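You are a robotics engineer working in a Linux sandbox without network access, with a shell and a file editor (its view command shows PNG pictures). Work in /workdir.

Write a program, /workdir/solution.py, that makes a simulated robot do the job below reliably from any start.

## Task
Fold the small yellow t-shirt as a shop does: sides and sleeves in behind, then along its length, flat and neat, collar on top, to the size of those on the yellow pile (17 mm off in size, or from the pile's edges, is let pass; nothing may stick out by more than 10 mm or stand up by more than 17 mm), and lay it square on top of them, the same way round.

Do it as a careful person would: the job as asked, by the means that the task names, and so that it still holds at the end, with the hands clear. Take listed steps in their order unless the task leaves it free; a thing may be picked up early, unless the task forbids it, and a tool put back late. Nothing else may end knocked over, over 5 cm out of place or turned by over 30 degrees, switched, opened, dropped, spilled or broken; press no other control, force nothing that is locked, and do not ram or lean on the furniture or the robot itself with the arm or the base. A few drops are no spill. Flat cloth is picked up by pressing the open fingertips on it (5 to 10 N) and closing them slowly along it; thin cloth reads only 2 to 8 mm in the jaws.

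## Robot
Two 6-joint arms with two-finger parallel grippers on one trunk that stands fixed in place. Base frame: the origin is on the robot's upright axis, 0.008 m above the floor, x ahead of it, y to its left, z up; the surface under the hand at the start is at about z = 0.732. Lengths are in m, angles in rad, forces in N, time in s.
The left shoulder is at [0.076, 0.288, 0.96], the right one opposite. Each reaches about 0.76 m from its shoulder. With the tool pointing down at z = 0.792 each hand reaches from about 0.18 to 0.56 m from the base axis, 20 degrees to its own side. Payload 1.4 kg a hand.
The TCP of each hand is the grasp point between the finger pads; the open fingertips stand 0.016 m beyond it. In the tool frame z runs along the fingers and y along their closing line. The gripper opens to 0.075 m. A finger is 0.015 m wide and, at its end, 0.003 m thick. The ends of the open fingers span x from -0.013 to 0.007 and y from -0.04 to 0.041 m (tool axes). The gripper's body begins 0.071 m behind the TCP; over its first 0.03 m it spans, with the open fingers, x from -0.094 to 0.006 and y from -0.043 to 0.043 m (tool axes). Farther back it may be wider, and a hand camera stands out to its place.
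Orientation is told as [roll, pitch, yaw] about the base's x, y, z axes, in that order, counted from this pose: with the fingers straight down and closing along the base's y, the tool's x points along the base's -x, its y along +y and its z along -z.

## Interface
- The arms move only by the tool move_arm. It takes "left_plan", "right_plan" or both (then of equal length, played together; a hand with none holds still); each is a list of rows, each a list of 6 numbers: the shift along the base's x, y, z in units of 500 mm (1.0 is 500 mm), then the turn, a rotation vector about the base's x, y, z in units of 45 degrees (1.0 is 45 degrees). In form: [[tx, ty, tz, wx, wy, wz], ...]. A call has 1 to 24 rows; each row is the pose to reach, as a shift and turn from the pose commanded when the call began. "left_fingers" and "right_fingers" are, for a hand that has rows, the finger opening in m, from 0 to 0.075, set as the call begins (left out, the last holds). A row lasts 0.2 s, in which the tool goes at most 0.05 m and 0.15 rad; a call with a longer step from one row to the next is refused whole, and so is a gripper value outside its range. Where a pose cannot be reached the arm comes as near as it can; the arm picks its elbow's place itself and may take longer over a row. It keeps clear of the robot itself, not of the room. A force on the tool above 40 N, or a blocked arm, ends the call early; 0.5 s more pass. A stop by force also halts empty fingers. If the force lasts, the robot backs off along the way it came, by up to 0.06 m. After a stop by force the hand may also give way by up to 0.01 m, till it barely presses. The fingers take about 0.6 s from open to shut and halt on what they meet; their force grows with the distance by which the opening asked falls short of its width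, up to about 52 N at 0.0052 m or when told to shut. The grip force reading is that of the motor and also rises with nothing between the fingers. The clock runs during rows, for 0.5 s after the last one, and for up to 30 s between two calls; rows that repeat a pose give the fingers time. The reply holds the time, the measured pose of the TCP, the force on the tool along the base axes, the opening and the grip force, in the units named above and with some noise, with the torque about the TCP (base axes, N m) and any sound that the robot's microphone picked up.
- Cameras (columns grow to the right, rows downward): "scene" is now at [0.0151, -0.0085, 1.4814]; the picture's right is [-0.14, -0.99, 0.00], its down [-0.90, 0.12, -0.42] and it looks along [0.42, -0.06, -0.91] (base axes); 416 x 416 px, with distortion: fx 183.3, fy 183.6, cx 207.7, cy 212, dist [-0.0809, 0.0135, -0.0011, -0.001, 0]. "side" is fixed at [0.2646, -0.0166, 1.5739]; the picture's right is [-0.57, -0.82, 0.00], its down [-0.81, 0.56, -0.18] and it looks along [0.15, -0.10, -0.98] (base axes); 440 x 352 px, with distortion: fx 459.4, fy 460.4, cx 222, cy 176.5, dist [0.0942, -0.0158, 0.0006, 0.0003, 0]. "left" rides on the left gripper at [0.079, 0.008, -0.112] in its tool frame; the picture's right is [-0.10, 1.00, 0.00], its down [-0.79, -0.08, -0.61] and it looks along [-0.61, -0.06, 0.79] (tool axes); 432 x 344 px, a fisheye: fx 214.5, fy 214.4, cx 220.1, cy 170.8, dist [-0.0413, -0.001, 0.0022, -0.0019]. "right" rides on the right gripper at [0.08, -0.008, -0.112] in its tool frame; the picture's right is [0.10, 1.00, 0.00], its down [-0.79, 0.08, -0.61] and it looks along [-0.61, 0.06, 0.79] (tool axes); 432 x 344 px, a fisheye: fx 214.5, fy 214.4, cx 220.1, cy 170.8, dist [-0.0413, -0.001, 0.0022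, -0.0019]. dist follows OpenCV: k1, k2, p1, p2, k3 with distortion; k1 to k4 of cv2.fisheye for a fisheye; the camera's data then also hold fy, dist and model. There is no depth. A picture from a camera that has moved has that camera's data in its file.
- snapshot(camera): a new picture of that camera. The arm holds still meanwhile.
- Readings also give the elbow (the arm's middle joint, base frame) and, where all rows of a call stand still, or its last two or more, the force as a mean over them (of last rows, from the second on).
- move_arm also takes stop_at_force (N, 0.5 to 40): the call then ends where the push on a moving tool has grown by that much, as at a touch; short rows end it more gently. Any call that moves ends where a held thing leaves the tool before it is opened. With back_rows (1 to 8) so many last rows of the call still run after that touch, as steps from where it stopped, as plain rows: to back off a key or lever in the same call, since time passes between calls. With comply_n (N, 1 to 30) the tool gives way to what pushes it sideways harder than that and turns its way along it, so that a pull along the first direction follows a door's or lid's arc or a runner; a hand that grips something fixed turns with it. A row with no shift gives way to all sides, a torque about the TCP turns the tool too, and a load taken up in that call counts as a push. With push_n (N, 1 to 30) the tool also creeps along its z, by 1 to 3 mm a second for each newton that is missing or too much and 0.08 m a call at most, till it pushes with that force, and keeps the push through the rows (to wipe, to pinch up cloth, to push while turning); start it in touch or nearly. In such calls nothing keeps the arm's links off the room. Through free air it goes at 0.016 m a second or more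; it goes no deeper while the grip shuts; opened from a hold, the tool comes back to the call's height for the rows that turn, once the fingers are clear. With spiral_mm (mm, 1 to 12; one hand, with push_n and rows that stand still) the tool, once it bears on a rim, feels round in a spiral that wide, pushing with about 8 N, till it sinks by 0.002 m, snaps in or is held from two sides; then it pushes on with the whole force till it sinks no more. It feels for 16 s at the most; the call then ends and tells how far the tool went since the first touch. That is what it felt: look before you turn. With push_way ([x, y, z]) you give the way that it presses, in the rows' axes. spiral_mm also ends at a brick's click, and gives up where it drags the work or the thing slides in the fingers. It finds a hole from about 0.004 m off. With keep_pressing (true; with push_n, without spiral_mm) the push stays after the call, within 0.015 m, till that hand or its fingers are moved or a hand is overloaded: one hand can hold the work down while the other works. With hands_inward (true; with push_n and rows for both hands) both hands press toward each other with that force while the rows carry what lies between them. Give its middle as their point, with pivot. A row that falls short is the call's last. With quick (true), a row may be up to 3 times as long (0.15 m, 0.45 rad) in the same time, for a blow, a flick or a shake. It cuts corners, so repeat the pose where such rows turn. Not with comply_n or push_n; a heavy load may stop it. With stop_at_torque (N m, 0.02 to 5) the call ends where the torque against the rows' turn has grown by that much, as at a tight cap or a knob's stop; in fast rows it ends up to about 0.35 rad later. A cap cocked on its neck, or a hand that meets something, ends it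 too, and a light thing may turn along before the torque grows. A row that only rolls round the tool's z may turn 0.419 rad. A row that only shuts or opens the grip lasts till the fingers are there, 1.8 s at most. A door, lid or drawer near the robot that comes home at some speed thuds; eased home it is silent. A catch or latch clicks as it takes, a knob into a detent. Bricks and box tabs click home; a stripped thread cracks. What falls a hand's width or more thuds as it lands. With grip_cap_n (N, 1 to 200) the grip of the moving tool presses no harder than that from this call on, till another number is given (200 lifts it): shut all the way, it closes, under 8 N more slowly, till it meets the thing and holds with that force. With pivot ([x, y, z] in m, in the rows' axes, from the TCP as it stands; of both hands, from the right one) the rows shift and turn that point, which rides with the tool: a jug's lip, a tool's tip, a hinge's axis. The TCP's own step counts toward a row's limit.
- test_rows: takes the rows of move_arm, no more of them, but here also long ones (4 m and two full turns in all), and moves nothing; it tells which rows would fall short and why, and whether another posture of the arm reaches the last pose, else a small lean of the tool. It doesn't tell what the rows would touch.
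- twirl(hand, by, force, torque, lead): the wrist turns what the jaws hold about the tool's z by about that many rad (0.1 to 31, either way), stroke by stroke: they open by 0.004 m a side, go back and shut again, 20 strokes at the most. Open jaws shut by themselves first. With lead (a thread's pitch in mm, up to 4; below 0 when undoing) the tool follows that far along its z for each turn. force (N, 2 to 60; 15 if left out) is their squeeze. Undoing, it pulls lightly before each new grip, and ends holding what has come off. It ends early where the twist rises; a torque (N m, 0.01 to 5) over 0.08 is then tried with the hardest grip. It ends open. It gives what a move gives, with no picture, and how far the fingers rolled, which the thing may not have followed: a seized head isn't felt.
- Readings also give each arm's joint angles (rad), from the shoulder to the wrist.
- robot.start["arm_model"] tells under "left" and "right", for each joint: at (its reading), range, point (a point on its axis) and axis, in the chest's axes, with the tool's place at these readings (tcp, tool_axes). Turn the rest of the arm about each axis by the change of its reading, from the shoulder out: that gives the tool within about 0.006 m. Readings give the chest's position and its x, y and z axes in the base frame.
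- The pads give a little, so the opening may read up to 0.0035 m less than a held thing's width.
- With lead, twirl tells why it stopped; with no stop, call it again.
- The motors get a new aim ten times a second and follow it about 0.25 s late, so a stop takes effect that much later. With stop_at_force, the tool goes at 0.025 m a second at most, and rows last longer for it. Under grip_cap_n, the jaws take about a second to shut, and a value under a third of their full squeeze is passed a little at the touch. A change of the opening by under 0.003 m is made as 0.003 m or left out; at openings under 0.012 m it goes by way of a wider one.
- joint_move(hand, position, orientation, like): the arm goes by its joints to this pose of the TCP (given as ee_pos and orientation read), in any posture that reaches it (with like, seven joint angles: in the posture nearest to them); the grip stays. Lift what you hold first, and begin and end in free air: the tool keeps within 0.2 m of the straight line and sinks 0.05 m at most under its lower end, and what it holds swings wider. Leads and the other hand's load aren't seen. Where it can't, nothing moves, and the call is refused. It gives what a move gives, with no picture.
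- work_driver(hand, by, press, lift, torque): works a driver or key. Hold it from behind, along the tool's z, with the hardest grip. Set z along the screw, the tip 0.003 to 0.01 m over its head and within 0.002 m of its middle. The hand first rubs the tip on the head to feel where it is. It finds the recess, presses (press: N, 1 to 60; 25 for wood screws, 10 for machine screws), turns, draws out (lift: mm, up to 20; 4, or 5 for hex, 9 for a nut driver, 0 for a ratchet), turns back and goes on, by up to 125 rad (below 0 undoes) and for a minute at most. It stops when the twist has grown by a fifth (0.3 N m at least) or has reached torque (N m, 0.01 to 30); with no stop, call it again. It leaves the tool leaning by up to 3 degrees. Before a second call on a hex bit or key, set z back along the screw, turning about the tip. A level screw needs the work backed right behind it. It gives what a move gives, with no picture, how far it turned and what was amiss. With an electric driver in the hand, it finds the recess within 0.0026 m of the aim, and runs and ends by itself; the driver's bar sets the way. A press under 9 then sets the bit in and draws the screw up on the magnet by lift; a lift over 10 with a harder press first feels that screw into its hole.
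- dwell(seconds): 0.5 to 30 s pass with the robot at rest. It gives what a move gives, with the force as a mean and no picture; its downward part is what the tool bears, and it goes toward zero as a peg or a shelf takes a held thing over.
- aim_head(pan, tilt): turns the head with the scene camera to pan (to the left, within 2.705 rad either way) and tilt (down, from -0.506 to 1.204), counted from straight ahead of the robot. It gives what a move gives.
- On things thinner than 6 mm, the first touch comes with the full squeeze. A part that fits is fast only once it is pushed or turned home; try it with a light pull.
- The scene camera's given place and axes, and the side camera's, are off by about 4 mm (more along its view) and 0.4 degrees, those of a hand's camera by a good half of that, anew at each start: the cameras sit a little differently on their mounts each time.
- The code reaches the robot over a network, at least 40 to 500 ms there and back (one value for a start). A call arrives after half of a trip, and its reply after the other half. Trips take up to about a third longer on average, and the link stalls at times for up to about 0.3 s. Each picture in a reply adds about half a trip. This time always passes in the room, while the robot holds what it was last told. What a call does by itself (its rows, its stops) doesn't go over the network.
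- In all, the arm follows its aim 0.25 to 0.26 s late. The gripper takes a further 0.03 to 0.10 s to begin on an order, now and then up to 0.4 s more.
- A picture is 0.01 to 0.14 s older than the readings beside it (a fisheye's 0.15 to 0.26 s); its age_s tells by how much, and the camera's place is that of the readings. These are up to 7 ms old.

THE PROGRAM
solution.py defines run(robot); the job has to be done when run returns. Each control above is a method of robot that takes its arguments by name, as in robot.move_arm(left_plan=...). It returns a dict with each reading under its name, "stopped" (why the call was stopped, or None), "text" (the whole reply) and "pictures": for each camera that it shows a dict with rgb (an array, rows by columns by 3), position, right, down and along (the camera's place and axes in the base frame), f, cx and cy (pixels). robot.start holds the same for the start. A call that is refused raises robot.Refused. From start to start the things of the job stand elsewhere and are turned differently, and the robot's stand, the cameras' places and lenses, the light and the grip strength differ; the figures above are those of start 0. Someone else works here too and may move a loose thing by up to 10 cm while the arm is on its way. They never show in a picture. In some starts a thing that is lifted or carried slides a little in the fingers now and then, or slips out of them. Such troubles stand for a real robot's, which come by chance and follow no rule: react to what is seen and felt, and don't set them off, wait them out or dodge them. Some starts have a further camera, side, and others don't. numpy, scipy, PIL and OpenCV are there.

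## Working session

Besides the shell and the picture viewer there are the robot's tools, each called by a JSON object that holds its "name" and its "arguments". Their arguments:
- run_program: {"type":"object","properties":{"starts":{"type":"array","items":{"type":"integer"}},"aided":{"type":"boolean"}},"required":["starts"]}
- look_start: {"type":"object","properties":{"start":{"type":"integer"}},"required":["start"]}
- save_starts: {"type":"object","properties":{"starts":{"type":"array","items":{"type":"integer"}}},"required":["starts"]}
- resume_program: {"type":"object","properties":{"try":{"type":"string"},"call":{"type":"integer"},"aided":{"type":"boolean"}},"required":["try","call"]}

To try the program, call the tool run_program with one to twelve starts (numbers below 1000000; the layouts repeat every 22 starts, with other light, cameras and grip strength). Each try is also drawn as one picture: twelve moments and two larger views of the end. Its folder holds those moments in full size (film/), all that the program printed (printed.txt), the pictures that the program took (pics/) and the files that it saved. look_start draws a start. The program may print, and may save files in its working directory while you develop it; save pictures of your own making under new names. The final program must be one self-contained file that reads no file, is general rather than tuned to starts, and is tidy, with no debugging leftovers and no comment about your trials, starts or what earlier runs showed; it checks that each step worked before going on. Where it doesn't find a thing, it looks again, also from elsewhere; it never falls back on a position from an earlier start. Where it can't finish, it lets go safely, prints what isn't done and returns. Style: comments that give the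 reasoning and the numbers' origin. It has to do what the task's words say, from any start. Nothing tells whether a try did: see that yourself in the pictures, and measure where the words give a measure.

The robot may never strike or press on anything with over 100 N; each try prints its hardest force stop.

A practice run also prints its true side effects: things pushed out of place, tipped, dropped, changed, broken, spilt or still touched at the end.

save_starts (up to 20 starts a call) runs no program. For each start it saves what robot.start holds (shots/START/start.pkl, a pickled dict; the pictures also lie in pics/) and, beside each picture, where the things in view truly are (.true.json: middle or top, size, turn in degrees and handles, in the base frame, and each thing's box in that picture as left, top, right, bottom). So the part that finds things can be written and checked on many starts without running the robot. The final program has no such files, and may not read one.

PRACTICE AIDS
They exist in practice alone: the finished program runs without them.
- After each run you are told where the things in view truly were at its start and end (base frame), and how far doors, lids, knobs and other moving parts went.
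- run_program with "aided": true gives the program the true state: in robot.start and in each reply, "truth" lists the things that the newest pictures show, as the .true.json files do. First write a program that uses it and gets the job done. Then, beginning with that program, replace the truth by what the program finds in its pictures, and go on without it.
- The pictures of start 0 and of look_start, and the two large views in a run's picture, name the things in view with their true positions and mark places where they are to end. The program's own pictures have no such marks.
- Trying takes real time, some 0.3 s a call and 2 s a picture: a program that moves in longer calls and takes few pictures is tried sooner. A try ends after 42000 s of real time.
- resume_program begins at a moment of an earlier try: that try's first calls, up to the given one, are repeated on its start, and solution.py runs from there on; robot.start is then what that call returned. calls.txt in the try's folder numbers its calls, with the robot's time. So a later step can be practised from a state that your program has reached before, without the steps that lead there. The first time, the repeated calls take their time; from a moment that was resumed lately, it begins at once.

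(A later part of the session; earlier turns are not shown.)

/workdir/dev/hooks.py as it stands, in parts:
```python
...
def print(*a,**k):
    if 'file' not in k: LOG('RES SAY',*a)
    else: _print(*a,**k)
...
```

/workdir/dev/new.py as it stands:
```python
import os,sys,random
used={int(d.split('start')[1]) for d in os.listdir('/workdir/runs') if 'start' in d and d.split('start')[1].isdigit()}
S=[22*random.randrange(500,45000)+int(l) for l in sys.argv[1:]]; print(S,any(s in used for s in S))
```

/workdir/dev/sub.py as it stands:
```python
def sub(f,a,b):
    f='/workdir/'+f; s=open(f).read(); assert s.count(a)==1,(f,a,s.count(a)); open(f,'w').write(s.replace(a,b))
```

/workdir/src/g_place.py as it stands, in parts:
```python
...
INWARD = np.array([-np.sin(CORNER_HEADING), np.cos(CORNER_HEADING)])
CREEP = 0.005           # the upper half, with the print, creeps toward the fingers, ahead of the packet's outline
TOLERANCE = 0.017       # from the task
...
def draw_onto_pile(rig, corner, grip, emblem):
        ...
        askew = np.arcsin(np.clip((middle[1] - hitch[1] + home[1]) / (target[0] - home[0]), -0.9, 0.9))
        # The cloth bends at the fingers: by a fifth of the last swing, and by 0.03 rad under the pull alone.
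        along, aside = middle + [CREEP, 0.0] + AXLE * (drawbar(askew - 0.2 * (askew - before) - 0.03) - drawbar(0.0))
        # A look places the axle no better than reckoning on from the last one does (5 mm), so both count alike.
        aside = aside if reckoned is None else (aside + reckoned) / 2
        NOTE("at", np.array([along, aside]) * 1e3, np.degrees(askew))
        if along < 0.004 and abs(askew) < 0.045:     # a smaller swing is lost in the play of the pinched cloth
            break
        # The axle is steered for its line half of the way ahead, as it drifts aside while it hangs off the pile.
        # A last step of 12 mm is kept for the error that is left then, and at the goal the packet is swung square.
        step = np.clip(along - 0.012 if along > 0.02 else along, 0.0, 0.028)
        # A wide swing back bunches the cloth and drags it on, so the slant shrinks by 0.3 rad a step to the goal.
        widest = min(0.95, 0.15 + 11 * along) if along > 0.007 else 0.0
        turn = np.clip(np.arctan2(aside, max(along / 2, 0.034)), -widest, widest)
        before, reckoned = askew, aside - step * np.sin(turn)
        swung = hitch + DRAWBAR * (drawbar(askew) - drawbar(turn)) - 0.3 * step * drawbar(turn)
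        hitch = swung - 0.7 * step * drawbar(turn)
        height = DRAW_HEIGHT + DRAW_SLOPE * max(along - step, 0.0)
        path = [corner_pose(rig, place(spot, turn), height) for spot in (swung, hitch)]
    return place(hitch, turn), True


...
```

{"name": "run_program", "arguments": {"starts": [439186,479249,299686,638091,212392,955751,448256,597461,400738,864829,517054,872971]}}

```text
start 439186: the program ran to its end; ended at 393 s after 197 calls; force stops 0; side effects: none; picture: runs/069_start439186/film.png
truly, at the start (base frame, m): small yellow t-shirt middle [0.489, -0.038, 0.742], its own corners (two of the hem, then the upper outer ends) [[0.285, -0.237, 0.741], [0.235, 0.092, 0.742], [0.564, 0.229, 0.742], [0.641, -0.27, 0.742]], the middle of its top edge [0.689, -0.007, 0.741], 100% lying open; folded yellow t-shirt middle [0.349, -0.512, 0.771], turned -117.0 degrees; folded yellow t-shirt middle [0.358, -0.51, 0.75], turned -119.0 degrees
truly, at the end (base frame, m): small yellow t-shirt middle [0.344, -0.508, 0.793], its own corners (two of the hem, then the upper outer ends) [[0.439, -0.485, 0.786], [0.407, -0.568, 0.789], [0.395, -0.485, 0.792], [0.363, -0.573, 0.795]], the middle of its top edge [0.446, -0.563, 0.783], 28% lying open; folded yellow t-shirt middle [0.349, -0.512, 0.771], turned -117.0 degrees; folded yellow t-shirt middle [0.358, -0.51, 0.75], turned -119.0 degrees
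The shirt measures 185 x 220 mm, those of the pile 181 x 218 mm; its edges are within 8 mm of theirs.
Done.

start 479249: the program ran to its end; ended at 401 s after 207 calls; force stops 0; side effects: none; picture: runs/069_start479249/film.png
truly, at the start (base frame, m): small yellow t-shirt middle [0.501, 0.154, 0.743], its own corners (two of the hem, then the upper outer ends) [[0.296, -0.044, 0.742], [0.248, 0.285, 0.743], [0.578, 0.42, 0.743], [0.651, -0.079, 0.743]], the middle of its top edge [0.702, 0.183, 0.742], 100% lying open; folded yellow t-shirt middle [0.5, -0.231, 0.772], turned -101.0 degrees; folded yellow t-shirt middle [0.508, -0.226, 0.751], turned -104.0 degrees
truly, at the end (base frame, m): small yellow t-shirt middle [0.489, -0.223, 0.794], its own corners (two of the hem, then the upper outer ends) [[0.585, -0.218, 0.791], [0.566, -0.266, 0.788], [0.534, -0.175, 0.791], [0.528, -0.278, 0.798]], the middle of its top edge [0.599, -0.248, 0.784], 27% lying open
The shirt measures 184 x 216 mm, those of the pile 181 x 218 mm; its edges are within 8 mm of theirs.
Done.

start 299686: the program ran to its end; ended at 307 s after 199 calls; force stops 0; side effects: none; picture: runs/069_start299686/film.png
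truly, at the start (base frame, m): small yellow t-shirt middle [0.496, 0.045, 0.751], its own corners (two of the hem, then the upper outer ends) [[0.252, -0.105, 0.75], [0.276, 0.227, 0.751], [0.628, 0.288, 0.751], [0.592, -0.215, 0.751]], the middle of its top edge [0.698, 0.03, 0.75], 100% lying open; folded yellow t-shirt middle [0.414, -0.427, 0.78], turned -99.0 degrees; folded yellow t-shirt middle [0.424, -0.427, 0.758], turned -101.0 degrees
truly, at the end (base frame, m): small yellow t-shirt middle [0.406, -0.421, 0.802], its own corners (two of the hem, then the upper outer ends) [[0.494, -0.409, 0.796], [0.468, -0.471, 0.795], [0.456, -0.384, 0.799], [0.441, -0.485, 0.813]], the middle of its top edge [0.52, -0.443, 0.791], 27% lying open; folded yellow t-shirt middle [0.406, -0.433, 0.78], turned -101.0 degrees; folded yellow t-shirt middle [0.424, -0.427, 0.758], turned -101.0 degrees
The shirt measures 184 x 219 mm, those of the pile 181 x 218 mm; its edges are within 11 mm of theirs.
Done.

start 638091: the program ran to its end; ended at 296 s after 188 calls; force stops 0; side effects: none; picture: runs/069_start638091/film.png
truly, at the start (base frame, m): small yellow t-shirt middle [0.476, 0.031, 0.744], its own corners (two of the hem, then the upper outer ends) [[0.241, -0.131, 0.744], [0.247, 0.202, 0.744], [0.595, 0.281, 0.745], [0.586, -0.223, 0.745]], the middle of its top edge [0.678, 0.028, 0.744], 100% lying open; folded yellow t-shirt middle [0.375, -0.425, 0.773], turned -81.0 degrees; folded yellow t-shirt middle [0.386, -0.413, 0.752], turned -83.0 degrees
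truly, at the end (base frame, m): small yellow t-shirt middle [0.372, -0.416, 0.796], its own corners (two of the hem, then the upper outer ends) [[0.448, -0.38, 0.791], [0.453, -0.442, 0.789], [0.398, -0.356, 0.795], [0.434, -0.444, 0.803]], the middle of its top edge [0.485, -0.399, 0.784], 27% lying open; folded yellow t-shirt middle [0.375, -0.425, 0.773], turned -81.0 degrees; folded yellow t-shirt middle [0.386, -0.413, 0.752], turned -83.0 degrees
The shirt measures 186 x 216 mm, those of the pile 181 x 218 mm; its edges are within 12 mm of theirs.
Done.

start 212392: the program ran to its end; ended at 268 s after 179 calls; force stops 0; side effects: none; picture: runs/069_start212392/film.png
truly, at the start (base frame, m): small yellow t-shirt middle [0.431, -0.02, 0.739], its own corners (two of the hem, then the upper outer ends) [[0.196, -0.182, 0.738], [0.203, 0.151, 0.738], [0.55, 0.229, 0.738], [0.54, -0.275, 0.739]], the middle of its top edge [0.634, -0.025, 0.738], 100% lying open; folded yellow t-shirt middle [0.369, -0.49, 0.767], turned -87.0 degrees; folded yellow t-shirt middle [0.381, -0.483, 0.746], turned -90.0 degrees
truly, at the end (base frame, m): small yellow t-shirt middle [0.362, -0.492, 0.79], its own corners (two of the hem, then the upper outer ends) [[0.436, -0.462, 0.784], [0.431, -0.55, 0.784], [0.362, -0.485, 0.783], [0.424, -0.531, 0.793]], the middle of its top edge [0.481, -0.486, 0.779], 28% lying open; folded yellow t-shirt middle [0.369, -0.491, 0.767], turned -87.0 degrees; folded yellow t-shirt middle [0.381, -0.483, 0.746], turned -90.0 degrees
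The shirt measures 188 x 224 mm, those of the pile 181 x 218 mm; its edges are within 8 mm of theirs.
Done.

start 955751: the program ran to its end; ended at 332 s after 182 calls; force stops 0; side effects: none; picture: runs/069_start955751/film.png
truly, at the start (base frame, m): small yellow t-shirt middle [0.449, -0.039, 0.75], its own corners (two of the hem, then the upper outer ends) [[0.208, -0.193, 0.749], [0.226, 0.139, 0.749], [0.576, 0.207, 0.75], [0.55, -0.297, 0.75]], the middle of its top edge [0.651, -0.05, 0.749], 100% lying open; folded yellow t-shirt middle [0.436, -0.504, 0.779], turned -74.0 degrees; folded yellow t-shirt middle [0.446, -0.493, 0.757], turned -77.0 degrees
truly, at the end (base frame, m): small yellow t-shirt middle [0.428, -0.514, 0.802], its own corners (two of the hem, then the upper outer ends) [[0.5, -0.446, 0.795], [0.516, -0.54, 0.794], [0.428, -0.487, 0.795], [0.484, -0.551, 0.81]], the middle of its top edge [0.532, -0.48, 0.792], 27% lying open; folded yellow t-shirt middle [0.436, -0.504, 0.779], turned -74.0 degrees; folded yellow t-shirt middle [0.446, -0.493, 0.757], turned -77.0 degrees
The shirt measures 193 x 213 mm, those of the pile 181 x 218 mm; its edges are within 16 mm of theirs.
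Done.

start 448256: the program ran to its end; ended at 414 s after 212 calls; force stops 0; side effects: none; picture: runs/069_start448256/film.png
truly, at the start (base frame, m): small yellow t-shirt middle [0.57, 0.146, 0.735], its own corners (two of the hem, then the upper outer ends) [[0.367, -0.055, 0.734], [0.315, 0.274, 0.735], [0.643, 0.413, 0.735], [0.722, -0.085, 0.735]], the middle of its top edge [0.77, 0.178, 0.734], 100% lying open
truly, at the end (base frame, m): small yellow t-shirt middle [0.55, -0.31, 0.786], its own corners (two of the hem, then the upper outer ends) [[0.623, -0.252, 0.78], [0.636, -0.309, 0.779], [0.564, -0.264, 0.783], [0.607, -0.346, 0.791]], the middle of its top edge [0.654, -0.272, 0.776], 27% lying open
The shirt measures 190 x 221 mm, those of the pile 181 x 218 mm; its edges are within 13 mm of theirs.
Done.

start 597461: the program ran to its end; ended at 318 s after 193 calls; force stops 0; side effects: none; picture: runs/069_start597461/film.png
truly, at the start (base frame, m): small yellow t-shirt middle [0.46, 0.137, 0.737], its own corners (two of the hem, then the upper outer ends) [[0.234, -0.038, 0.736], [0.221, 0.295, 0.736], [0.564, 0.394, 0.737], [0.584, -0.11, 0.737]], the middle of its top edge [0.662, 0.145, 0.736], 100% lying open; folded yellow t-shirt middle [0.431, -0.325, 0.765], turned -55.0 degrees; folded yellow t-shirt middle [0.437, -0.315, 0.744], turned -57.0 degrees
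truly, at the end (base frame, m): small yellow t-shirt middle [0.425, -0.328, 0.789], its own corners (two of the hem, then the upper outer ends) [[0.457, -0.238, 0.781], [0.514, -0.328, 0.781], [0.421, -0.272, 0.794], [0.494, -0.338, 0.798]], the middle of its top edge [0.517, -0.264, 0.777], 27% lying open
The shirt measures 185 x 215 mm, those of the pile 181 x 218 mm; its edges are within 7 mm of theirs.
Done.

start 400738: the program ran to its end; ended at 335 s after 180 calls; force stops 0; side effects: none; picture: runs/069_start400738/film.png
truly, at the start (base frame, m): small yellow t-shirt middle [0.475, 0.03, 0.734], its own corners (two of the hem, then the upper outer ends) [[0.229, -0.115, 0.733], [0.26, 0.217, 0.734], [0.612, 0.27, 0.735], [0.566, -0.232, 0.734]], the middle of its top edge [0.677, 0.011, 0.733], 100% lying open; folded yellow t-shirt middle [0.346, -0.423, 0.763], turned -86.0 degrees; folded yellow t-shirt middle [0.358, -0.412, 0.742], turned -88.0 degrees
truly, at the end (base frame, m): small yellow t-shirt middle [0.338, -0.415, 0.786], its own corners (two of the hem, then the upper outer ends) [[0.411, -0.355, 0.779], [0.425, -0.43, 0.782], [0.366, -0.372, 0.785], [0.382, -0.454, 0.787]], the middle of its top edge [0.452, -0.411, 0.775], 27% lying open; folded yellow t-shirt middle [0.345, -0.423, 0.763], turned -86.0 degrees; folded yellow t-shirt middle [0.358, -0.412, 0.742], turned -88.0 degrees
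The shirt measures 185 x 214 mm, those of the pile 181 x 218 mm; its edges are within 11 mm of theirs.
Done.

start 864829: the program ran to its end; ended at 244 s after 167 calls; force stops 0; side effects: none; picture: runs/069_start864829/film.png
truly, at the start (base frame, m): small yellow t-shirt middle [0.408, 0.053, 0.748], its own corners (two of the hem, then the upper outer ends) [[0.171, -0.105, 0.747], [0.183, 0.227, 0.747], [0.532, 0.301, 0.748], [0.513, -0.203, 0.749]], the middle of its top edge [0.611, 0.045, 0.747], 100% lying open; folded yellow t-shirt middle [0.388, -0.402, 0.777], turned -98.0 degrees; folded yellow t-shirt middle [0.398, -0.404, 0.756], turned -101.0 degrees
truly, at the end (base frame, m): small yellow t-shirt middle [0.386, -0.399, 0.799], its own corners (two of the hem, then the upper outer ends) [[0.469, -0.382, 0.792], [0.458, -0.449, 0.792], [0.398, -0.387, 0.792], [0.426, -0.445, 0.808]], the middle of its top edge [0.494, -0.415, 0.789], 26% lying open; folded yellow t-shirt middle [0.388, -0.402, 0.777], turned -98.0 degrees; folded yellow t-shirt middle [0.398, -0.404, 0.756], turned -101.0 degrees
The shirt measures 188 x 215 mm, those of the pile 181 x 218 mm; its edges are within 8 mm of theirs.
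Done.

start 517054: the program ran to its end; ended at 339 s after 194 calls; force stops 0; side effects: none; picture: runs/069_start517054/film.png
truly, at the start (base frame, m): small yellow t-shirt middle [0.538, 0.174, 0.733], its own corners (two of the hem, then the upper outer ends) [[0.399, -0.075, 0.733], [0.258, 0.227, 0.733], [0.535, 0.451, 0.734], [0.749, -0.006, 0.734]], the middle of its top edge [0.722, 0.26, 0.733], 100% lying open; folded yellow t-shirt middle [0.432, -0.294, 0.762], turned -81.0 degrees; folded yellow t-shirt middle [0.441, -0.29, 0.741], turned -83.0 degrees
truly, at the end (base frame, m): small yellow t-shirt middle [0.423, -0.294, 0.786], its own corners (two of the hem, then the upper outer ends) [[0.5, -0.264, 0.778], [0.511, -0.318, 0.778], [0.424, -0.284, 0.78], [0.478, -0.341, 0.794]], the middle of its top edge [0.53, -0.281, 0.774], 26% lying open
The shirt measures 184 x 213 mm, those of the pile 181 x 218 mm; its edges are within 10 mm of theirs.
Done.

start 872971: the program ran to its end; ended at 293 s after 186 calls; force stops 0; side effects: none; picture: runs/069_start872971/film.png
truly, at the start (base frame, m): small yellow t-shirt middle [0.441, -0.026, 0.734], its own corners (two of the hem, then the upper outer ends) [[0.208, -0.191, 0.734], [0.211, 0.142, 0.734], [0.558, 0.225, 0.735], [0.554, -0.279, 0.735]], the middle of its top edge [0.644, -0.028, 0.733], 100% lying open; folded yellow t-shirt middle [0.302, -0.443, 0.763], turned -85.0 degrees; folded yellow t-shirt middle [0.314, -0.433, 0.742], turned -88.0 degrees
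truly, at the end (base frame, m): small yellow t-shirt middle [0.295, -0.439, 0.786], its own corners (two of the hem, then the upper outer ends) [[0.389, -0.415, 0.78], [0.373, -0.491, 0.778], [0.341, -0.4, 0.782], [0.338, -0.464, 0.785]], the middle of its top edge [0.408, -0.434, 0.778], 27% lying open; folded yellow t-shirt middle [0.302, -0.443, 0.763], turned -85.0 degrees; folded yellow t-shirt middle [0.314, -0.433, 0.742], turned -88.0 degrees
The shirt measures 197 x 216 mm, those of the pile 181 x 218 mm; its edges are within 9 mm of theirs.
Done.
```

```bash
cd /workdir && python3 dev/clean.py 069 | grep -v '^packet'; python3 dev/s16.py 069
```

```text
212392 pile [ 371 -491  774] -86.7 | du   5 dv  -0 yaw  0.2 | size 224 x 168/188 (before 223 x 170/192 slant 0.37 emb [1 2]) emb [-2 -1] off 8
299686 pile [ 418 -424  789] -98.7 | du  -1 dv  -1 yaw -2.7 | size 219 x 169/184 (before 225 x 172/185 slant 0.40 emb [-5  0]) emb [-4  1] off 8
400738 pile [ 348 -421  771] -85.4 | du   1 dv   4 yaw -0.9 | size 214 x 170/185 (before 219 x 171/181 slant 0.48 emb [-3  1]) emb [-6 -2] off 7
439186 pile [ 350 -512  779] -116.7 | du   3 dv  -1 yaw -1.8 | size 219 x 171/185 (before 223 x 172/183 slant 0.42 emb [-4  0]) emb [-6 -2] off 7
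448256 pile [ 573 -309  772] -69.6 | du -10 dv   4 yaw -0.9 | size 221 x 169/190 (before 222 x 172/186 slant 0.42 emb [-6  0]) emb [-11  -2] off 13
479249 pile [ 503 -229  782] -100.7 | du  -4 dv   2 yaw  1.4 | size 216 x 165/184 (before 218 x 169/185 slant 0.43 emb [-4  0]) emb [-8 -6] off 8
517054 pile [ 431 -292  771] -80.6 | du  -2 dv  -1 yaw -2.1 | size 213 x 167/184 (before 216 x 165/182 slant 0.49 emb [-8  0]) emb [-11  -3] off 8
597461 pile [ 430 -326  773] -54.6 | du   1 dv  -2 yaw -1.5 | size 215 x 170/185 (before 221 x 168/180 slant 0.48 emb [-5  0]) emb [-6 -3] off 7
638091 pile [ 378 -423  781] -80.6 | du   5 dv   5 yaw  2.3 | size 216 x 170/186 (before 222 x 170/185 slant 0.48 emb [-2 -4]) emb [-5 -8] off 11
864829 pile [ 391 -400  785] -97.9 | du   3 dv   1 yaw  2.0 | size 215 x 172/188 (before 215 x 172/186 slant 0.47 emb [-4  1]) emb [-5 -2] off 8
872971 pile [ 301 -442  772] -84.9 | du   1 dv   3 yaw -1.9 | size 216 x 175/197 (before 218 x 171/192 slant 0.40 emb [-6  2]) emb [-8 -2] off 9
955751 pile [ 436 -506  785] -73.9 | du  -3 dv  -6 yaw -2.2 | size 213 x 178/193 (before 213 x 173/181 slant 0.46 emb [-6  5]) emb [-8  1] off 12
/069_start212392 pile [217. 180.] over fold,right,collar,left [-1.  5. 12.  4.] max 12 size+ [10.  8.]
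/069_start299686 pile [217. 180.] over fold,right,collar,left [ 6.  4.  4. -1.] max 6 size+ [6. 4.]
/069_start400738 pile [216. 180.] over fold,right,collar,left [2. 1. 3. 6.] max 6 size+ [7. 3.]
/069_start439186 pile [215. 180.] over fold,right,collar,left [ 2.  6.  9. -1.] max 9 size+ [6. 7.]
/069_start448256 pile [218. 181.] over fold,right,collar,left [15.  3. -7.  8.] max 15 size+ [11.  7.]
/069_start479249 pile [216. 180.] over fold,right,collar,left [ 6. -2.  0.  7.] max 7 size+ [5. 6.]
/069_start517054 pile [216. 180.] over fold,right,collar,left [ 5.  6. -1. -1.] max 6 size+ [6. 1.]
/069_start597461 pile [215. 180.] over fold,right,collar,left [ 2.  6.  2. -1.] max 6 size+ [5. 4.]
/069_start638091 pile [217. 180.] over fold,right,collar,left [-5. -3.  7. 11.] max 11 size+ [7. 1.]
/069_start864829 pile [215. 180.] over fold,right,collar,left [-3.  3.  4.  7.] max 7 size+ [9. 2.]
/069_start872971 pile [216. 180.] over fold,right,collar,left [2. 8. 5. 8.] max 8 size+ [16.  2.]
/069_start955751 pile [216. 180.] over fold,right,collar,left [ 5. 14. -3. -2.] max 14 size+ [12.  0.]
```

View /tmp/a.png

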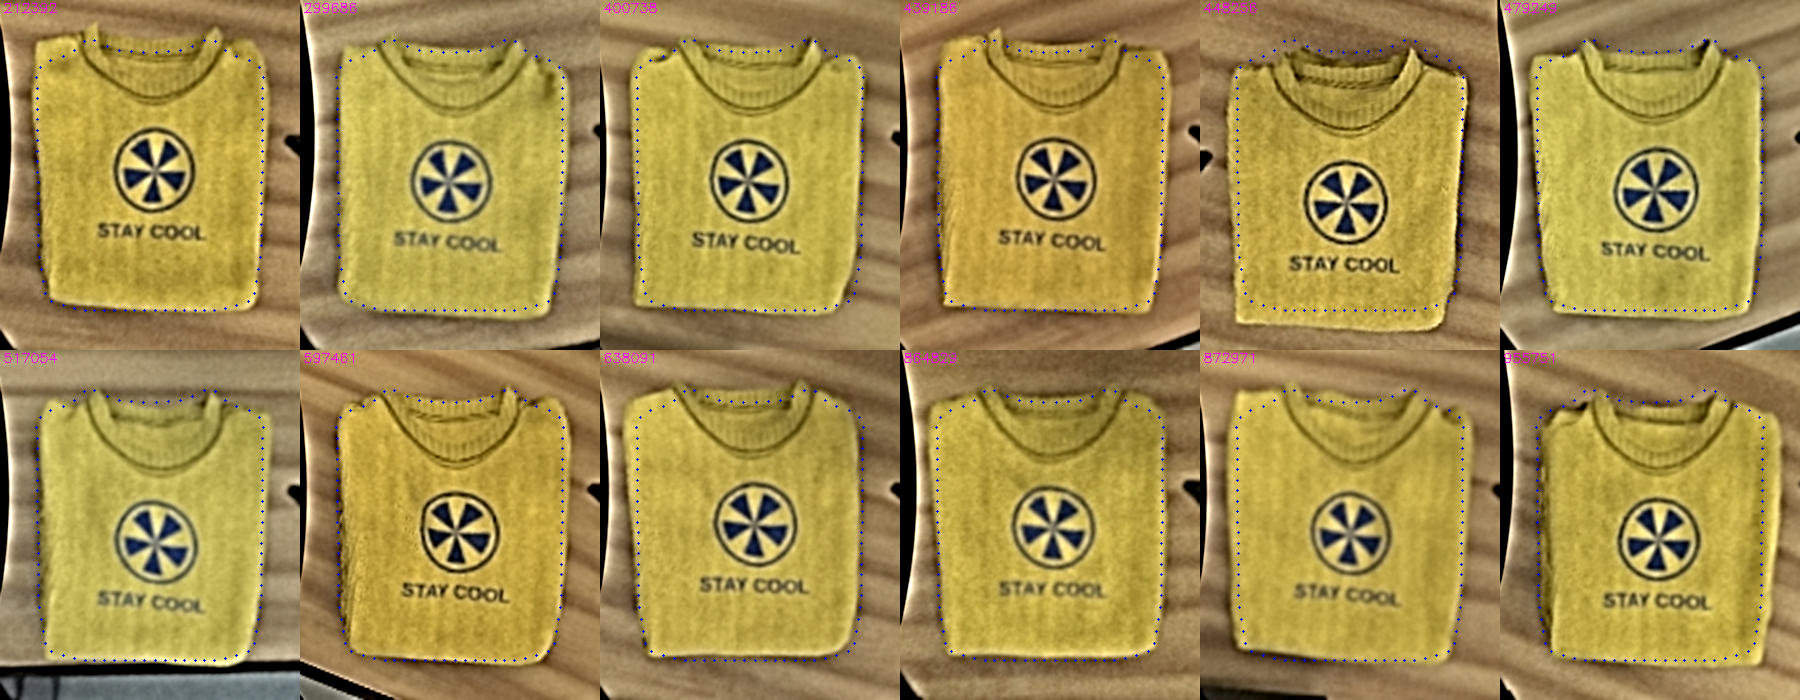

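View /workdir/runs/069_start299686/film.png

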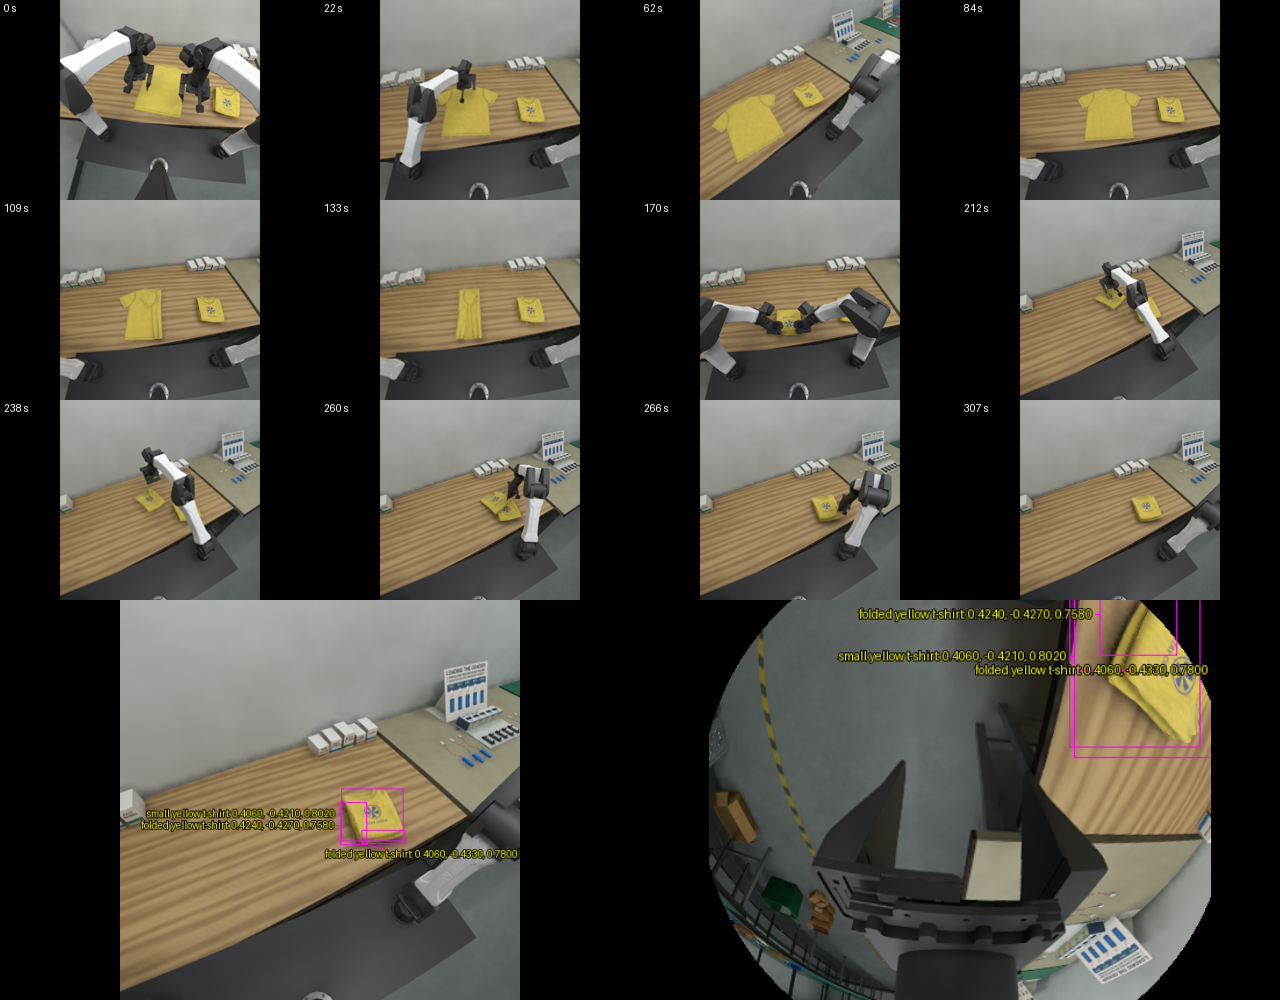

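```bash
cd /workdir && cat dev/steer.py; for r in 061 062 063 064 065 066 067 069; do for d in runs/${r}_start*; do s=${d##*start}; [ $((s%22)) = 6 ] && echo $d; done; done; python3 dev/steer.py 069 2>&1 | tail -30;  grep 'drag\|RES at\|RES tri' runs/068_start28/log.txt | cut -c1-170
```

```text
"""steer.py RUN...: hitch and emblem tracks of the draw, for clean and dev tries -> /tmp/steer.pkl"""
import sys
RUNS=sys.argv[1:]
src=open('/workdir/dev/clean.py').read().split("ds=sorted")[0]
exec(src); __name__='__main__'
for c in (Frame,View,Piece): c.__module__='__main__'
def NOTE(*a): pass
def one(d):
    s=d.split('start')[1]; rig=Fake(d); c=d+'/cal.pkl'; dev=os.path.exists(d+'/log.txt')
    if dev: q=pickle.load(open(f'/workdir/state/cal_{s}.pkl','rb')); rig.cal.errors,rig.cal.table=q['errors'],q['table']
    elif os.path.exists(c): rig.cal.errors,rig.cal.table=pickle.load(open(c,'rb'))
    else: calibrate(rig); pickle.dump((rig.cal.errors,rig.cal.table),open(c,'wb'))
    fs=sorted(glob.glob(d+'/pics/*.png'))
    hand=[(k,view_of(rig,f)) for k,f in enumerate(fs) if k>len(fs)-40 and 'scene' not in f and 'side' not in f]
    high=[(k,v) for k,v in hand if v.tip[2]-rig.cal.table>0.17 and v.tip[0]>0.17]
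    low=[(k,v) for k,v in hand if v.tip[2]-rig.cal.table<0.125 and 'scene' in fs[min(k+1,len(fs)-1)]]
    pre=[v for k,v in high if k<low[0][0]]; end=high[-1][1]
    v=pre[-2]; P,sh=fit_pile(v,search(v,FOLDED,Frame(*v.tip[:2],rig.cal.table+0.04,-1.5),PILE_EDGE,0.25,np.pi/2,0.008))
    v=pre[-1]; K0=measure_packet(v,search(v,PACKET,Frame(*P.at(0.15,0.25)[:2],rig.cal.table,P.yaw+0.6),0.012,0.12,0.6,0.008))
    K=measure_packet(end,P)
    grip=-0.97*np.array([K0.length,K0.widths[0]])/2+INWARD*(CORNER_OPENING/2*np.cos(CORNER_LEAN)-0.006)
    T=P.moved(0,0,DIAGONAL); home,target=(T.local(P.at(*x))[:2] for x in(grip,K0.emblem)); rows=[]; views=[]
    for k,v in low:
        v=view_of(rig,fs[k]); v.warmth=View(v.lens).warmth
        A=rot(rot_vector(v.told[1]@MOUNT['right'][1].T)); tcp,ax=rig.cal.true_pose('right',v.told[0]-A@MOUNT['right'][0],A); tip=tcp+ax@TIP
        turn=wrap(Rotation.from_matrix(ax@DOWN).as_euler('ZXY')[0]-CORNER_HEADING-P.yaw)
        w=View(pic(fs[k+1])); w.pose=rig.cal.camera_pose('scene',w,None)
        h=T.local(tip); g=T.moved(*h[:2],turn-DIAGONAL).moved(*(K0.emblem-grip),w=PRINT_HEIGHT)
        e=triangulate_print([v,w],g); f=find_print(v,g)
        if e is None: continue
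        rows.append([*(h[:2]-home)*1e3,h[2]*1e3,np.degrees(turn),*(T.local(e)[:2]-target)*1e3,T.local(e)[2]*1e3,np.degrees(wrap(f.yaw-P.yaw)) if f else np.nan]); views.append((v,w))
    E=find_print(end,P.moved(0,0,w=PRINT_HEIGHT))
    fin=[*(T.local(E.origin)[:2]-target)*1e3,np.degrees(wrap(E.yaw-P.yaw)),*T.local(K.frame.origin)[:2]*1e3,np.degrees(wrap(K.frame.yaw-P.yaw))]
    E0=find_print(pre[-1],K0.frame.moved(0,0,w=PRINT_HEIGHT))
    return dict(name=d.split('/')[-1],rows=np.array(rows),fin=np.array(fin),yaw0=np.degrees(wrap(E0.yaw-K0.frame.yaw)),start=np.array([*T.local(K0.frame.origin)[:2]*1e3,np.degrees(wrap(K0.frame.yaw-P.yaw))]),P=P,size=(K0.length,*K0.widths),grip=grip,arm=target-home)
if RUNS:
  out=[]
  for r in RUNS:
    for d in sorted(glob.glob(f'/workdir/runs/{r}_start*'),key=lambda s:int(s.split('start')[1])):
        try: o=one(d)
        except Exception as e: print(d,repr(e)); continue
        out.append(o); print(o['name'],' '.join('%3.0f:%3.0f/%3.0f'%(x[4],x[1],x[5]) for x in o['rows']),'| emb %3.0f %3.0f %4.1f out %3.0f %3.0f %4.1f'%tuple(o['fin']),'y0 %.1f'%o['yaw0'])
  pickle.dump(out,open('/tmp/steer.pkl','wb'))
runs/062_start104924
runs/064_start393696
runs/065_start906252
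runs/067_start466890
runs/069_start448256
069_start212392  98:-40/ -8  72:-35/-10  42:-37/-15  12:-12/ -6  -3: -3/ -2 | emb  -0  -5 -3.6 out   4  -4  0.2 y0 -3.7
069_start299686 100:-42/ -9  73:-27/-10  43:-16/ -7  16:  4/  4  -5: -0/  3 | emb  -0   1 -4.1 out  -1   0 -2.7 y0 -1.8
069_start400738 102:-40/ -7  74:-43/-18  46:-31/-16  17:  5/  2   9: -1/  0  -4:  6/  3 | emb  -1   2 -4.6 out   3   2 -0.9 y0 -4.4
069_start439186  97:-38/ -2  78:-66/-23  46:-53/-24  15:-17/ -8  -5: -3/ -2 | emb  -2  -3 -5.1 out   2  -3 -1.8 y0 -5.6
069_start448256  98:-35/ -1  77:-59/-19  49:-56/-26  13:-16/ -1  -2:-32/ -7 -12: 13/ 16 | emb -10  12 -2.5 out  -5  10 -0.9 y0 -1.5
069_start479249  84:-36/ 21  96:-117/-31  82:-131/-53  40:-98/-45   9:-35/-15  -3:-27/-11  -9:  4/  4 | emb  -8   3 -1.0 out  -1   4  1.4 y0 -2.3
069_start517054  99:-36/-16  69: 21/ 15  42:-23/ -9  14:  6/  5  -4:-14/ -4  -7:  6/  4 | emb  -6   1 -6.6 out  -2   1 -2.1 y0 -7.1
069_start597461  99:-38/-16  70: 10/ 13  47:-36/-14  15: -1/  1  -4: -9/ -4  -6:  1/ -1 | emb  -4  -3 -4.0 out  -1  -2 -1.5 y0 -5.1
069_start638091 102:-39/-17  67: 11/ 10  44:-26/-13  14: 16/  8  -2: -6/ -2 | emb   3  -1 -3.0 out   7   0  2.3 y0 -6.6
069_start864829 100:-39/-11  70:-19/ -7  40:-21/-11  10:  2/  2  -3: -7/ -2 | emb  -0  -3 -1.7 out   3  -2  2.0 y0 -5.8
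069_start872971  95:-38/ -8  69:-40/-19  38:-16/ -9  11: -1/ -1  -5:  5/  2 | emb  -2  -1 -5.0 out   3   1 -1.9 y0 -1.0
069_start955751 101:-39/ -9  73:-30/ -9  45:-32/-14  18: -4/ -2   8: -4/ -2  -5:  9/  3 -10: -4/  1 | emb -11  -4 -3.5 out  -7  -2 -2.2 y0 -2.3
drag     t=269.7 rt=1694 r tip=[242.6 -12.5  52.4] lag=[2.1 2.9 2.2] [ 0.1 -0.4 -0. ] F=[-8.1, 2.5, -1.5] gap=5.0 gf=58.5 m=0.09 
RES tri 1 0.0 0.0
RES at [106 27] 19.0
drag     t=271.5 rt=1731 r tip=[254.9 -49.5  44.8] lag=[-0.7  2.9  1.5] [0.2 0.1 0.1] F=[11.4, -2.4, -0.3] gap=5.0 gf=59.2 m=0.10 
RES tri 1 0.0 -0.0
RES at [84 13] 24.9
drag     t=273.3 rt=1767 r tip=[219.9 -63.3  38.9] lag=[2.2 2.3 2.1] [ 0.3 -0.2  0.3] F=[-9.9, 3.4, -0.8] gap=5.0 gf=59.0 m=0.08 
RES tri 2 0.9 -4.5
RES at [56 4] 15.9
drag     t=275.7 rt=1811 r tip=[173.  -63.6  30.9] lag=[2.4 1.7 2.3] [ 0.2 -0.6  0.4] F=[-7.8, 2.9, 0.8] gap=5.0 gf=59.2 m=0.10 
RES tri 2 1.0 -4.5
RES at [26 4] 8.6
drag     t=277.1 rt=1841 r tip=[157.3 -68.3  24.6] lag=[1.  2.  0.9] [ 0.1 -0.5  0.2] F=[7.8, -1.7, 0.4] gap=5.0 gf=58.8 m=0.11 
RES tri 2 1.7 -5.3
RES at [12 6] 8.3
drag     t=278.5 rt=1870 r tip=[155.  -80.9  23.2] lag=[1.6 2.4 3. ] [ 0.1 -0.5  0.3] F=[-7.0, 3.2, -0.7] gap=5.0 gf=59.4 m=0.10 
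RES tri 2 1.5 -5.4
RES at [1 7] 11.0
drag     t=280.3 rt=1914 r tip=[124.8 -56.   20.3] lag=[2.2 0.8 0.1] [-0.2 -0.8  0.7] F=[5.0, -1.0, -0.2] gap=5.0 gf=59.0 m=0.26 
RES tri 2 2.2 -7.2
RES at [-7 11] -0.3
drag     t=281.7 rt=1954 r tip=[123.1 -55.4  21.8] lag=[0.6 0.7 1.7] [ 0.  -0.2  0.4] F=[-2.8, 1.3, -0.4] gap=30.0 gf=0.0 m=0.25 
drag     t=283.5 rt=1985 r tip=[101.7 -74.9  50.2] lag=[0.3 2.  0.2] [ 0.1  0.2 -0.1] F=[-0.5, 0.8, -1.7] gap=30.0 gf=0.0 m=0.17 
drag     t=284.8 rt=1985 r tip=[101.2 -75.   51.4] lag=[-0.2  1.8  1.3] [-0.  -0.1 -0.2] F=[2.5, -0.6, 0.3] gap=40.1 gf=0.1 m=0.19 
drag     t=286.2 rt=1986 r tip=[102.7 -73.5 120.9] lag=[ 0.8  1.9 -0.5] [-0.2 -0.1  0.1] F=[-5.8, 2.1, -1.9] gap=40.1 gf=0.0 m=0.11 
drag     t=289.4 rt=1988 r tip=[-338.3  -88.1  168.2] lag=[1.5 2.1 1.7] [ 0.1  0.  -0.3] F=[0.0, -2.4, 1.5] gap=40.1 gf=0.1 m=0.23 
```

```bash
cd /workdir && python3 dev/steer.py 065 066 067 069 > /tmp/st.txt 2>&1; cp /tmp/steer.pkl state/steer_069.pkl; python3 - <<'E'
import sys
sys.argv=['x']
exec(open('/workdir/dev/steer.py').read())
O=pickle.load(open('/tmp/steer.pkl','rb')); T=[]
for o in O:
    r=o['rows']; k=np.argmax(r[:,4]<1)   # first at the goal
    a,b,c=r[k-1],r[k],r[-1]
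    ax=lambda x:x[5]+(x[5]-x[1])*100/110
    T.append((ax(a),o['name'][4:],int(o['name'].split('start')[1])%22,a[4],a[5]-a[1],b[4],b[5]-b[1],ax(b),len(r)-1-k,c[4],c[5]-c[1],ax(c),*o['fin'][3:]))
for t in sorted(T): print('ax0 %3.0f %12s L%2d  along %2.0f sk %3.0f -> %3.0f sk %3.0f ax %3.0f | +%d -> %3.0f sk %3.0f ax %3.0f | out %3.0f %3.0f %4.1f'%t)
A=np.array([t[8:] for t in T])
for n in (0,1): m=(A[:,0]>0)==n; print(n,m.sum(),A[m].mean(0).round(1),A[m].std(0).round(1))
E
```

```text
ax0 -10  start113235 L 1  along  8 sk -12 ->  -2 sk -10 ax  -6 | +1 ->  -5 sk   3 ax   4 | out   1   3  1.8
ax0  -7  start151240 L12  along 10 sk  -9 ->  -3 sk -19 ax  -8 | +3 ->  -9 sk   4 ax   2 | out  -9  -4 -1.7
ax0  -6  start982062 L 4  along  6 sk  -2 ->  -5 sk  -9 ax  -3 | +1 ->  -7 sk   4 ax   5 | out  -2  -1  0.4
ax0  -5  start813385 L 1  along  5 sk  10 ->  -5 sk  -1 ax  -8 | +0 ->  -5 sk  -1 ax  -8 | out   3  -5  0.4
ax0  -5  start292683 L17  along  7 sk  -3 ->  -4 sk  -5 ax  -4 | +0 ->  -4 sk  -5 ax  -4 | out   5   1 -1.0
ax0  -5  start207277 L15  along  9 sk   3 ->  -3 sk  -4 ax  -5 | +0 ->  -3 sk  -4 ax  -5 | out  -2   2 -0.2
ax0  -4  start513943 L 1  along  8 sk   5 ->  -4 sk  -3 ax  -4 | +0 ->  -4 sk  -3 ax  -4 | out   3  -2 -4.3
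ax0  -3  start340856 L10  along 12 sk  -1 ->  -3 sk  -3 ax  -4 | +0 ->  -3 sk  -3 ax  -4 | out   3  -4 -2.3
ax0  -2  start741507 L19  along 12 sk  -3 ->  -5 sk  -2 ax  -1 | +0 ->  -5 sk  -2 ax  -1 | out   3   1 -1.1
ax0  -2  start319573 L 1  along  5 sk  10 ->  -3 sk   7 ax  -1 | +1 ->  -7 sk   1 ax  -1 | out   2  -3 -1.0
ax0  -2  start315827 L17  along  7 sk   0 ->  -4 sk  -6 ax  -2 | +1 ->  -6 sk   4 ax   4 | out   2  -0 -0.9
ax0  -2  start826211 L 1  along  5 sk  11 ->  -4 sk   8 ax   1 | +1 ->  -9 sk  -1 ax   0 | out   2  -1 -0.3
ax0  -1  start762544 L 2  along 10 sk  -2 ->  -3 sk   1 ax   1 | +0 ->  -3 sk   1 ax   1 | out   1   0  0.6
ax0  -1  start439186 L 0  along 15 sk   8 ->  -5 sk   0 ax  -2 | +0 ->  -5 sk   0 ax  -2 | out   2  -3 -1.8
ax0  -1  start872971 L11  along 11 sk  -0 ->  -5 sk  -3 ax  -1 | +0 ->  -5 sk  -3 ax  -1 | out   3   1 -1.9
ax0  -0   start85059 L 7  along 13 sk  -4 ->  -3 sk   1 ax   2 | +0 ->  -3 sk   1 ax   2 | out   2  -2  0.9
ax0  -0  start182950 L20  along  8 sk   3 ->  -4 sk  -1 ax  -0 | +0 ->  -4 sk  -1 ax  -0 | out   1  -3 -2.5
ax0  -0  start685857 L 7  along  6 sk  -2 ->  -5 sk -10 ax  -1 | +1 ->  -9 sk   6 ax   7 | out  -5  -3 -2.3
ax0  -0  start743647 L 3  along  6 sk  -1 ->  -4 sk   1 ax   1 | +0 ->  -4 sk   1 ax   1 | out   2  -0  2.9
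ax0  -0  start750763 L13  along 14 sk  10 ->  -4 sk   4 ax  -0 | +1 ->  -7 sk  -0 ax   0 | out   1  -3 -0.8
ax0  -0  start955751 L 5  along  8 sk   2 ->  -5 sk  -6 ax  -2 | +1 -> -10 sk   5 ax   6 | out  -7  -2 -2.2
ax0   0  start212392 L 4  along 12 sk   6 ->  -3 sk   1 ax  -1 | +0 ->  -3 sk   1 ax  -1 | out   4  -4  0.2
ax0   0  start535408 L16  along  8 sk   6 ->  -3 sk   4 ax   2 | +0 ->  -3 sk   4 ax   2 | out   5  -3  1.2
ax0   0  start892597 L13  along 17 sk   8 ->  -3 sk   5 ax   1 | +1 ->  -7 sk   1 ax   3 | out   3   1  0.8
ax0   1  start638091 L 3  along 14 sk  -8 ->  -2 sk   3 ax   0 | +0 ->  -2 sk   3 ax   0 | out   7   0  2.3
ax0   1  start400738 L 8  along  9 sk   1 ->  -4 sk  -3 ax  -0 | +0 ->  -4 sk  -3 ax  -0 | out   3   2 -0.9
ax0   1  start843000 L 4  along  9 sk   1 ->  -5 sk  -5 ax  -2 | +1 ->  -8 sk   5 ax   6 | out  -7  -1 -0.6
ax0   1  start925391 L 5  along 14 sk  10 ->  -4 sk   6 ax   0 | +1 ->  -8 sk  -6 ax  -6 | out  -7  -2  0.7
ax0   2  start582204 L18  along  7 sk   3 ->  -4 sk  -1 ax  -1 | +0 ->  -4 sk  -1 ax  -1 | out   1  -1  1.3
ax0   2  start479249 L 1  along  9 sk  19 ->  -3 sk  16 ax   4 | +1 ->  -9 sk   0 ax   5 | out  -1   4  1.4
ax0   2  start597461 L 7  along 15 sk   2 ->  -4 sk   5 ax   1 | +1 ->  -6 sk  -2 ax  -3 | out  -1  -2 -1.5
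ax0   3  start864829 L 9  along 10 sk   1 ->  -3 sk   5 ax   3 | +0 ->  -3 sk   5 ax   3 | out   3  -2  2.0
ax0   3  start139997 L11  along 14 sk   5 ->  -4 sk   5 ax   5 | +0 ->  -4 sk   5 ax   5 | out   2   0  2.7
ax0   4  start823637 L 1  along  6 sk  11 ->  -2 sk  13 ax   7 | +1 ->  -9 sk   1 ax   6 | out   0   2 -0.4
ax0   4  start299686 L 2  along 16 sk   0 ->  -5 sk   3 ax   6 | +0 ->  -5 sk   3 ax   6 | out  -1   0 -2.7
ax0   4  start922460 L 0  along 15 sk   2 ->  -5 sk   4 ax   3 | +0 ->  -5 sk   4 ax   3 | out   3  -2  1.7
ax0   4  start122439 L 9  along 13 sk  10 ->  -3 sk   9 ax   5 | +1 ->  -5 sk   1 ax   2 | out   1   0  0.3
ax0   5  start437391 L 9  along 10 sk   8 ->  -3 sk   2 ax   1 | +0 ->  -3 sk   2 ax   1 | out   2  -2  0.0
ax0   5  start517054 L10  along 14 sk  -0 ->  -4 sk  10 ax   6 | +1 ->  -7 sk  -2 ax   2 | out  -2   1 -2.1
ax0   5  start886938 L 8  along 14 sk  12 ->  -5 sk  10 ax   6 | +1 ->  -7 sk  -0 ax   2 | out  -2  -0  0.5
ax0   5  start821635 L 1  along 10 sk  16 ->  -3 sk  17 ax  10 | +1 -> -10 sk   2 ax  12 | out  -3   6 -0.1
ax0   7  start977701 L21  along 10 sk  12 ->  -2 sk  14 ax   8 | +1 ->  -7 sk  -3 ax   3 | out  -0   3 -0.6
ax0   8  start466890 L 6  along  8 sk  10 ->  -5 sk  12 ax  10 | +1 -> -11 sk  -2 ax   5 | out  -3   4 -1.6
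ax0   8  start670552 L14  along  8 sk  13 ->  -4 sk  17 ax   9 | +1 -> -11 sk  -1 ax  10 | out  -9   3 -0.6
ax0  10  start684676 L14  along 14 sk  10 ->   1 sk  19 ax  10 | +1 -> -10 sk   1 ax  13 | out  -2   8  1.2
ax0  11   start46865 L 5  along 10 sk  19 ->  -3 sk  17 ax   7 | +1 ->  -9 sk  -1 ax  -0 | out  -4  -0  0.9
ax0  12  start906252 L 6  along 14 sk  19 ->  -3 sk  24 ax  16 | +1 -> -12 sk   1 ax  17 | out  -6   8 -1.0
ax0  14  start448256 L 6  along 13 sk  16 ->  -2 sk  26 ax  17 | +1 -> -12 sk   3 ax  19 | out  -5  10 -0.9
0 22 [ 0.  -3.8  0.2 -0.3  2.5 -1.1 -0.1] [0.  0.9 3.1 3.1 2.  2.  1.9]
1 26 [ 1.1 -8.4  1.   4.8 -2.4  1.1 -0.4] [0.4 1.9 2.8 5.5 3.4 3.7 1.1]
```

```bash
cd /workdir && python3 - <<'E'
exec(open('dev/sub.py').read())
sub('src/g_place.py',"""        # The axle is steered for its line half of the way ahead, as it drifts aside while it hangs off the pile.
        # A last step of 12 mm is kept for the error that is left then, and at the goal the packet is swung square.
        step = np.clip(along - 0.012 if along > 0.02 else along, 0.0, 0.028)
        # A wide swing back bunches the cloth and drags it on, so the slant shrinks by 0.3 rad a step to the goal.
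        widest = min(0.95, 0.15 + 11 * along) if along > 0.007 else 0.0
        turn = np.clip(np.arctan2(aside, max(along / 2, 0.034)), -widest, widest)
""","""        if along > 0.02:
            # The axle is steered for its line half of the way ahead, as it drifts aside while it hangs off the pile.
            # A wide swing back bunches the cloth, so the slant shrinks by 0.3 rad a step toward the goal.
            step, widest = min(along - 0.012, 0.028), min(0.95, 0.15 + 11 * along)
            turn = np.clip(np.arctan2(aside, max(along / 2, 0.034)), -widest, widest)
        else:       # the last 12 mm are drawn straight: swinging it square at the goal would drag it on
            step, turn = max(along, 0.0), 0.0
""")
sub('src/g_place.py',"CREEP = 0.005 ","CREEP = 0.006 ")
E
dev/final.sh; cp solution.py solution_070.py; cp -r src src_070; python3 dev/new.py 6 6 14 14 1 1 5 12 21 19 16 13
```

```text
 1515 10400 78458 solution.py
[505368, 559664, 30264, 698888, 362825, 946617, 181681, 112828, 676125, 320801, 946038, 776767] False
```

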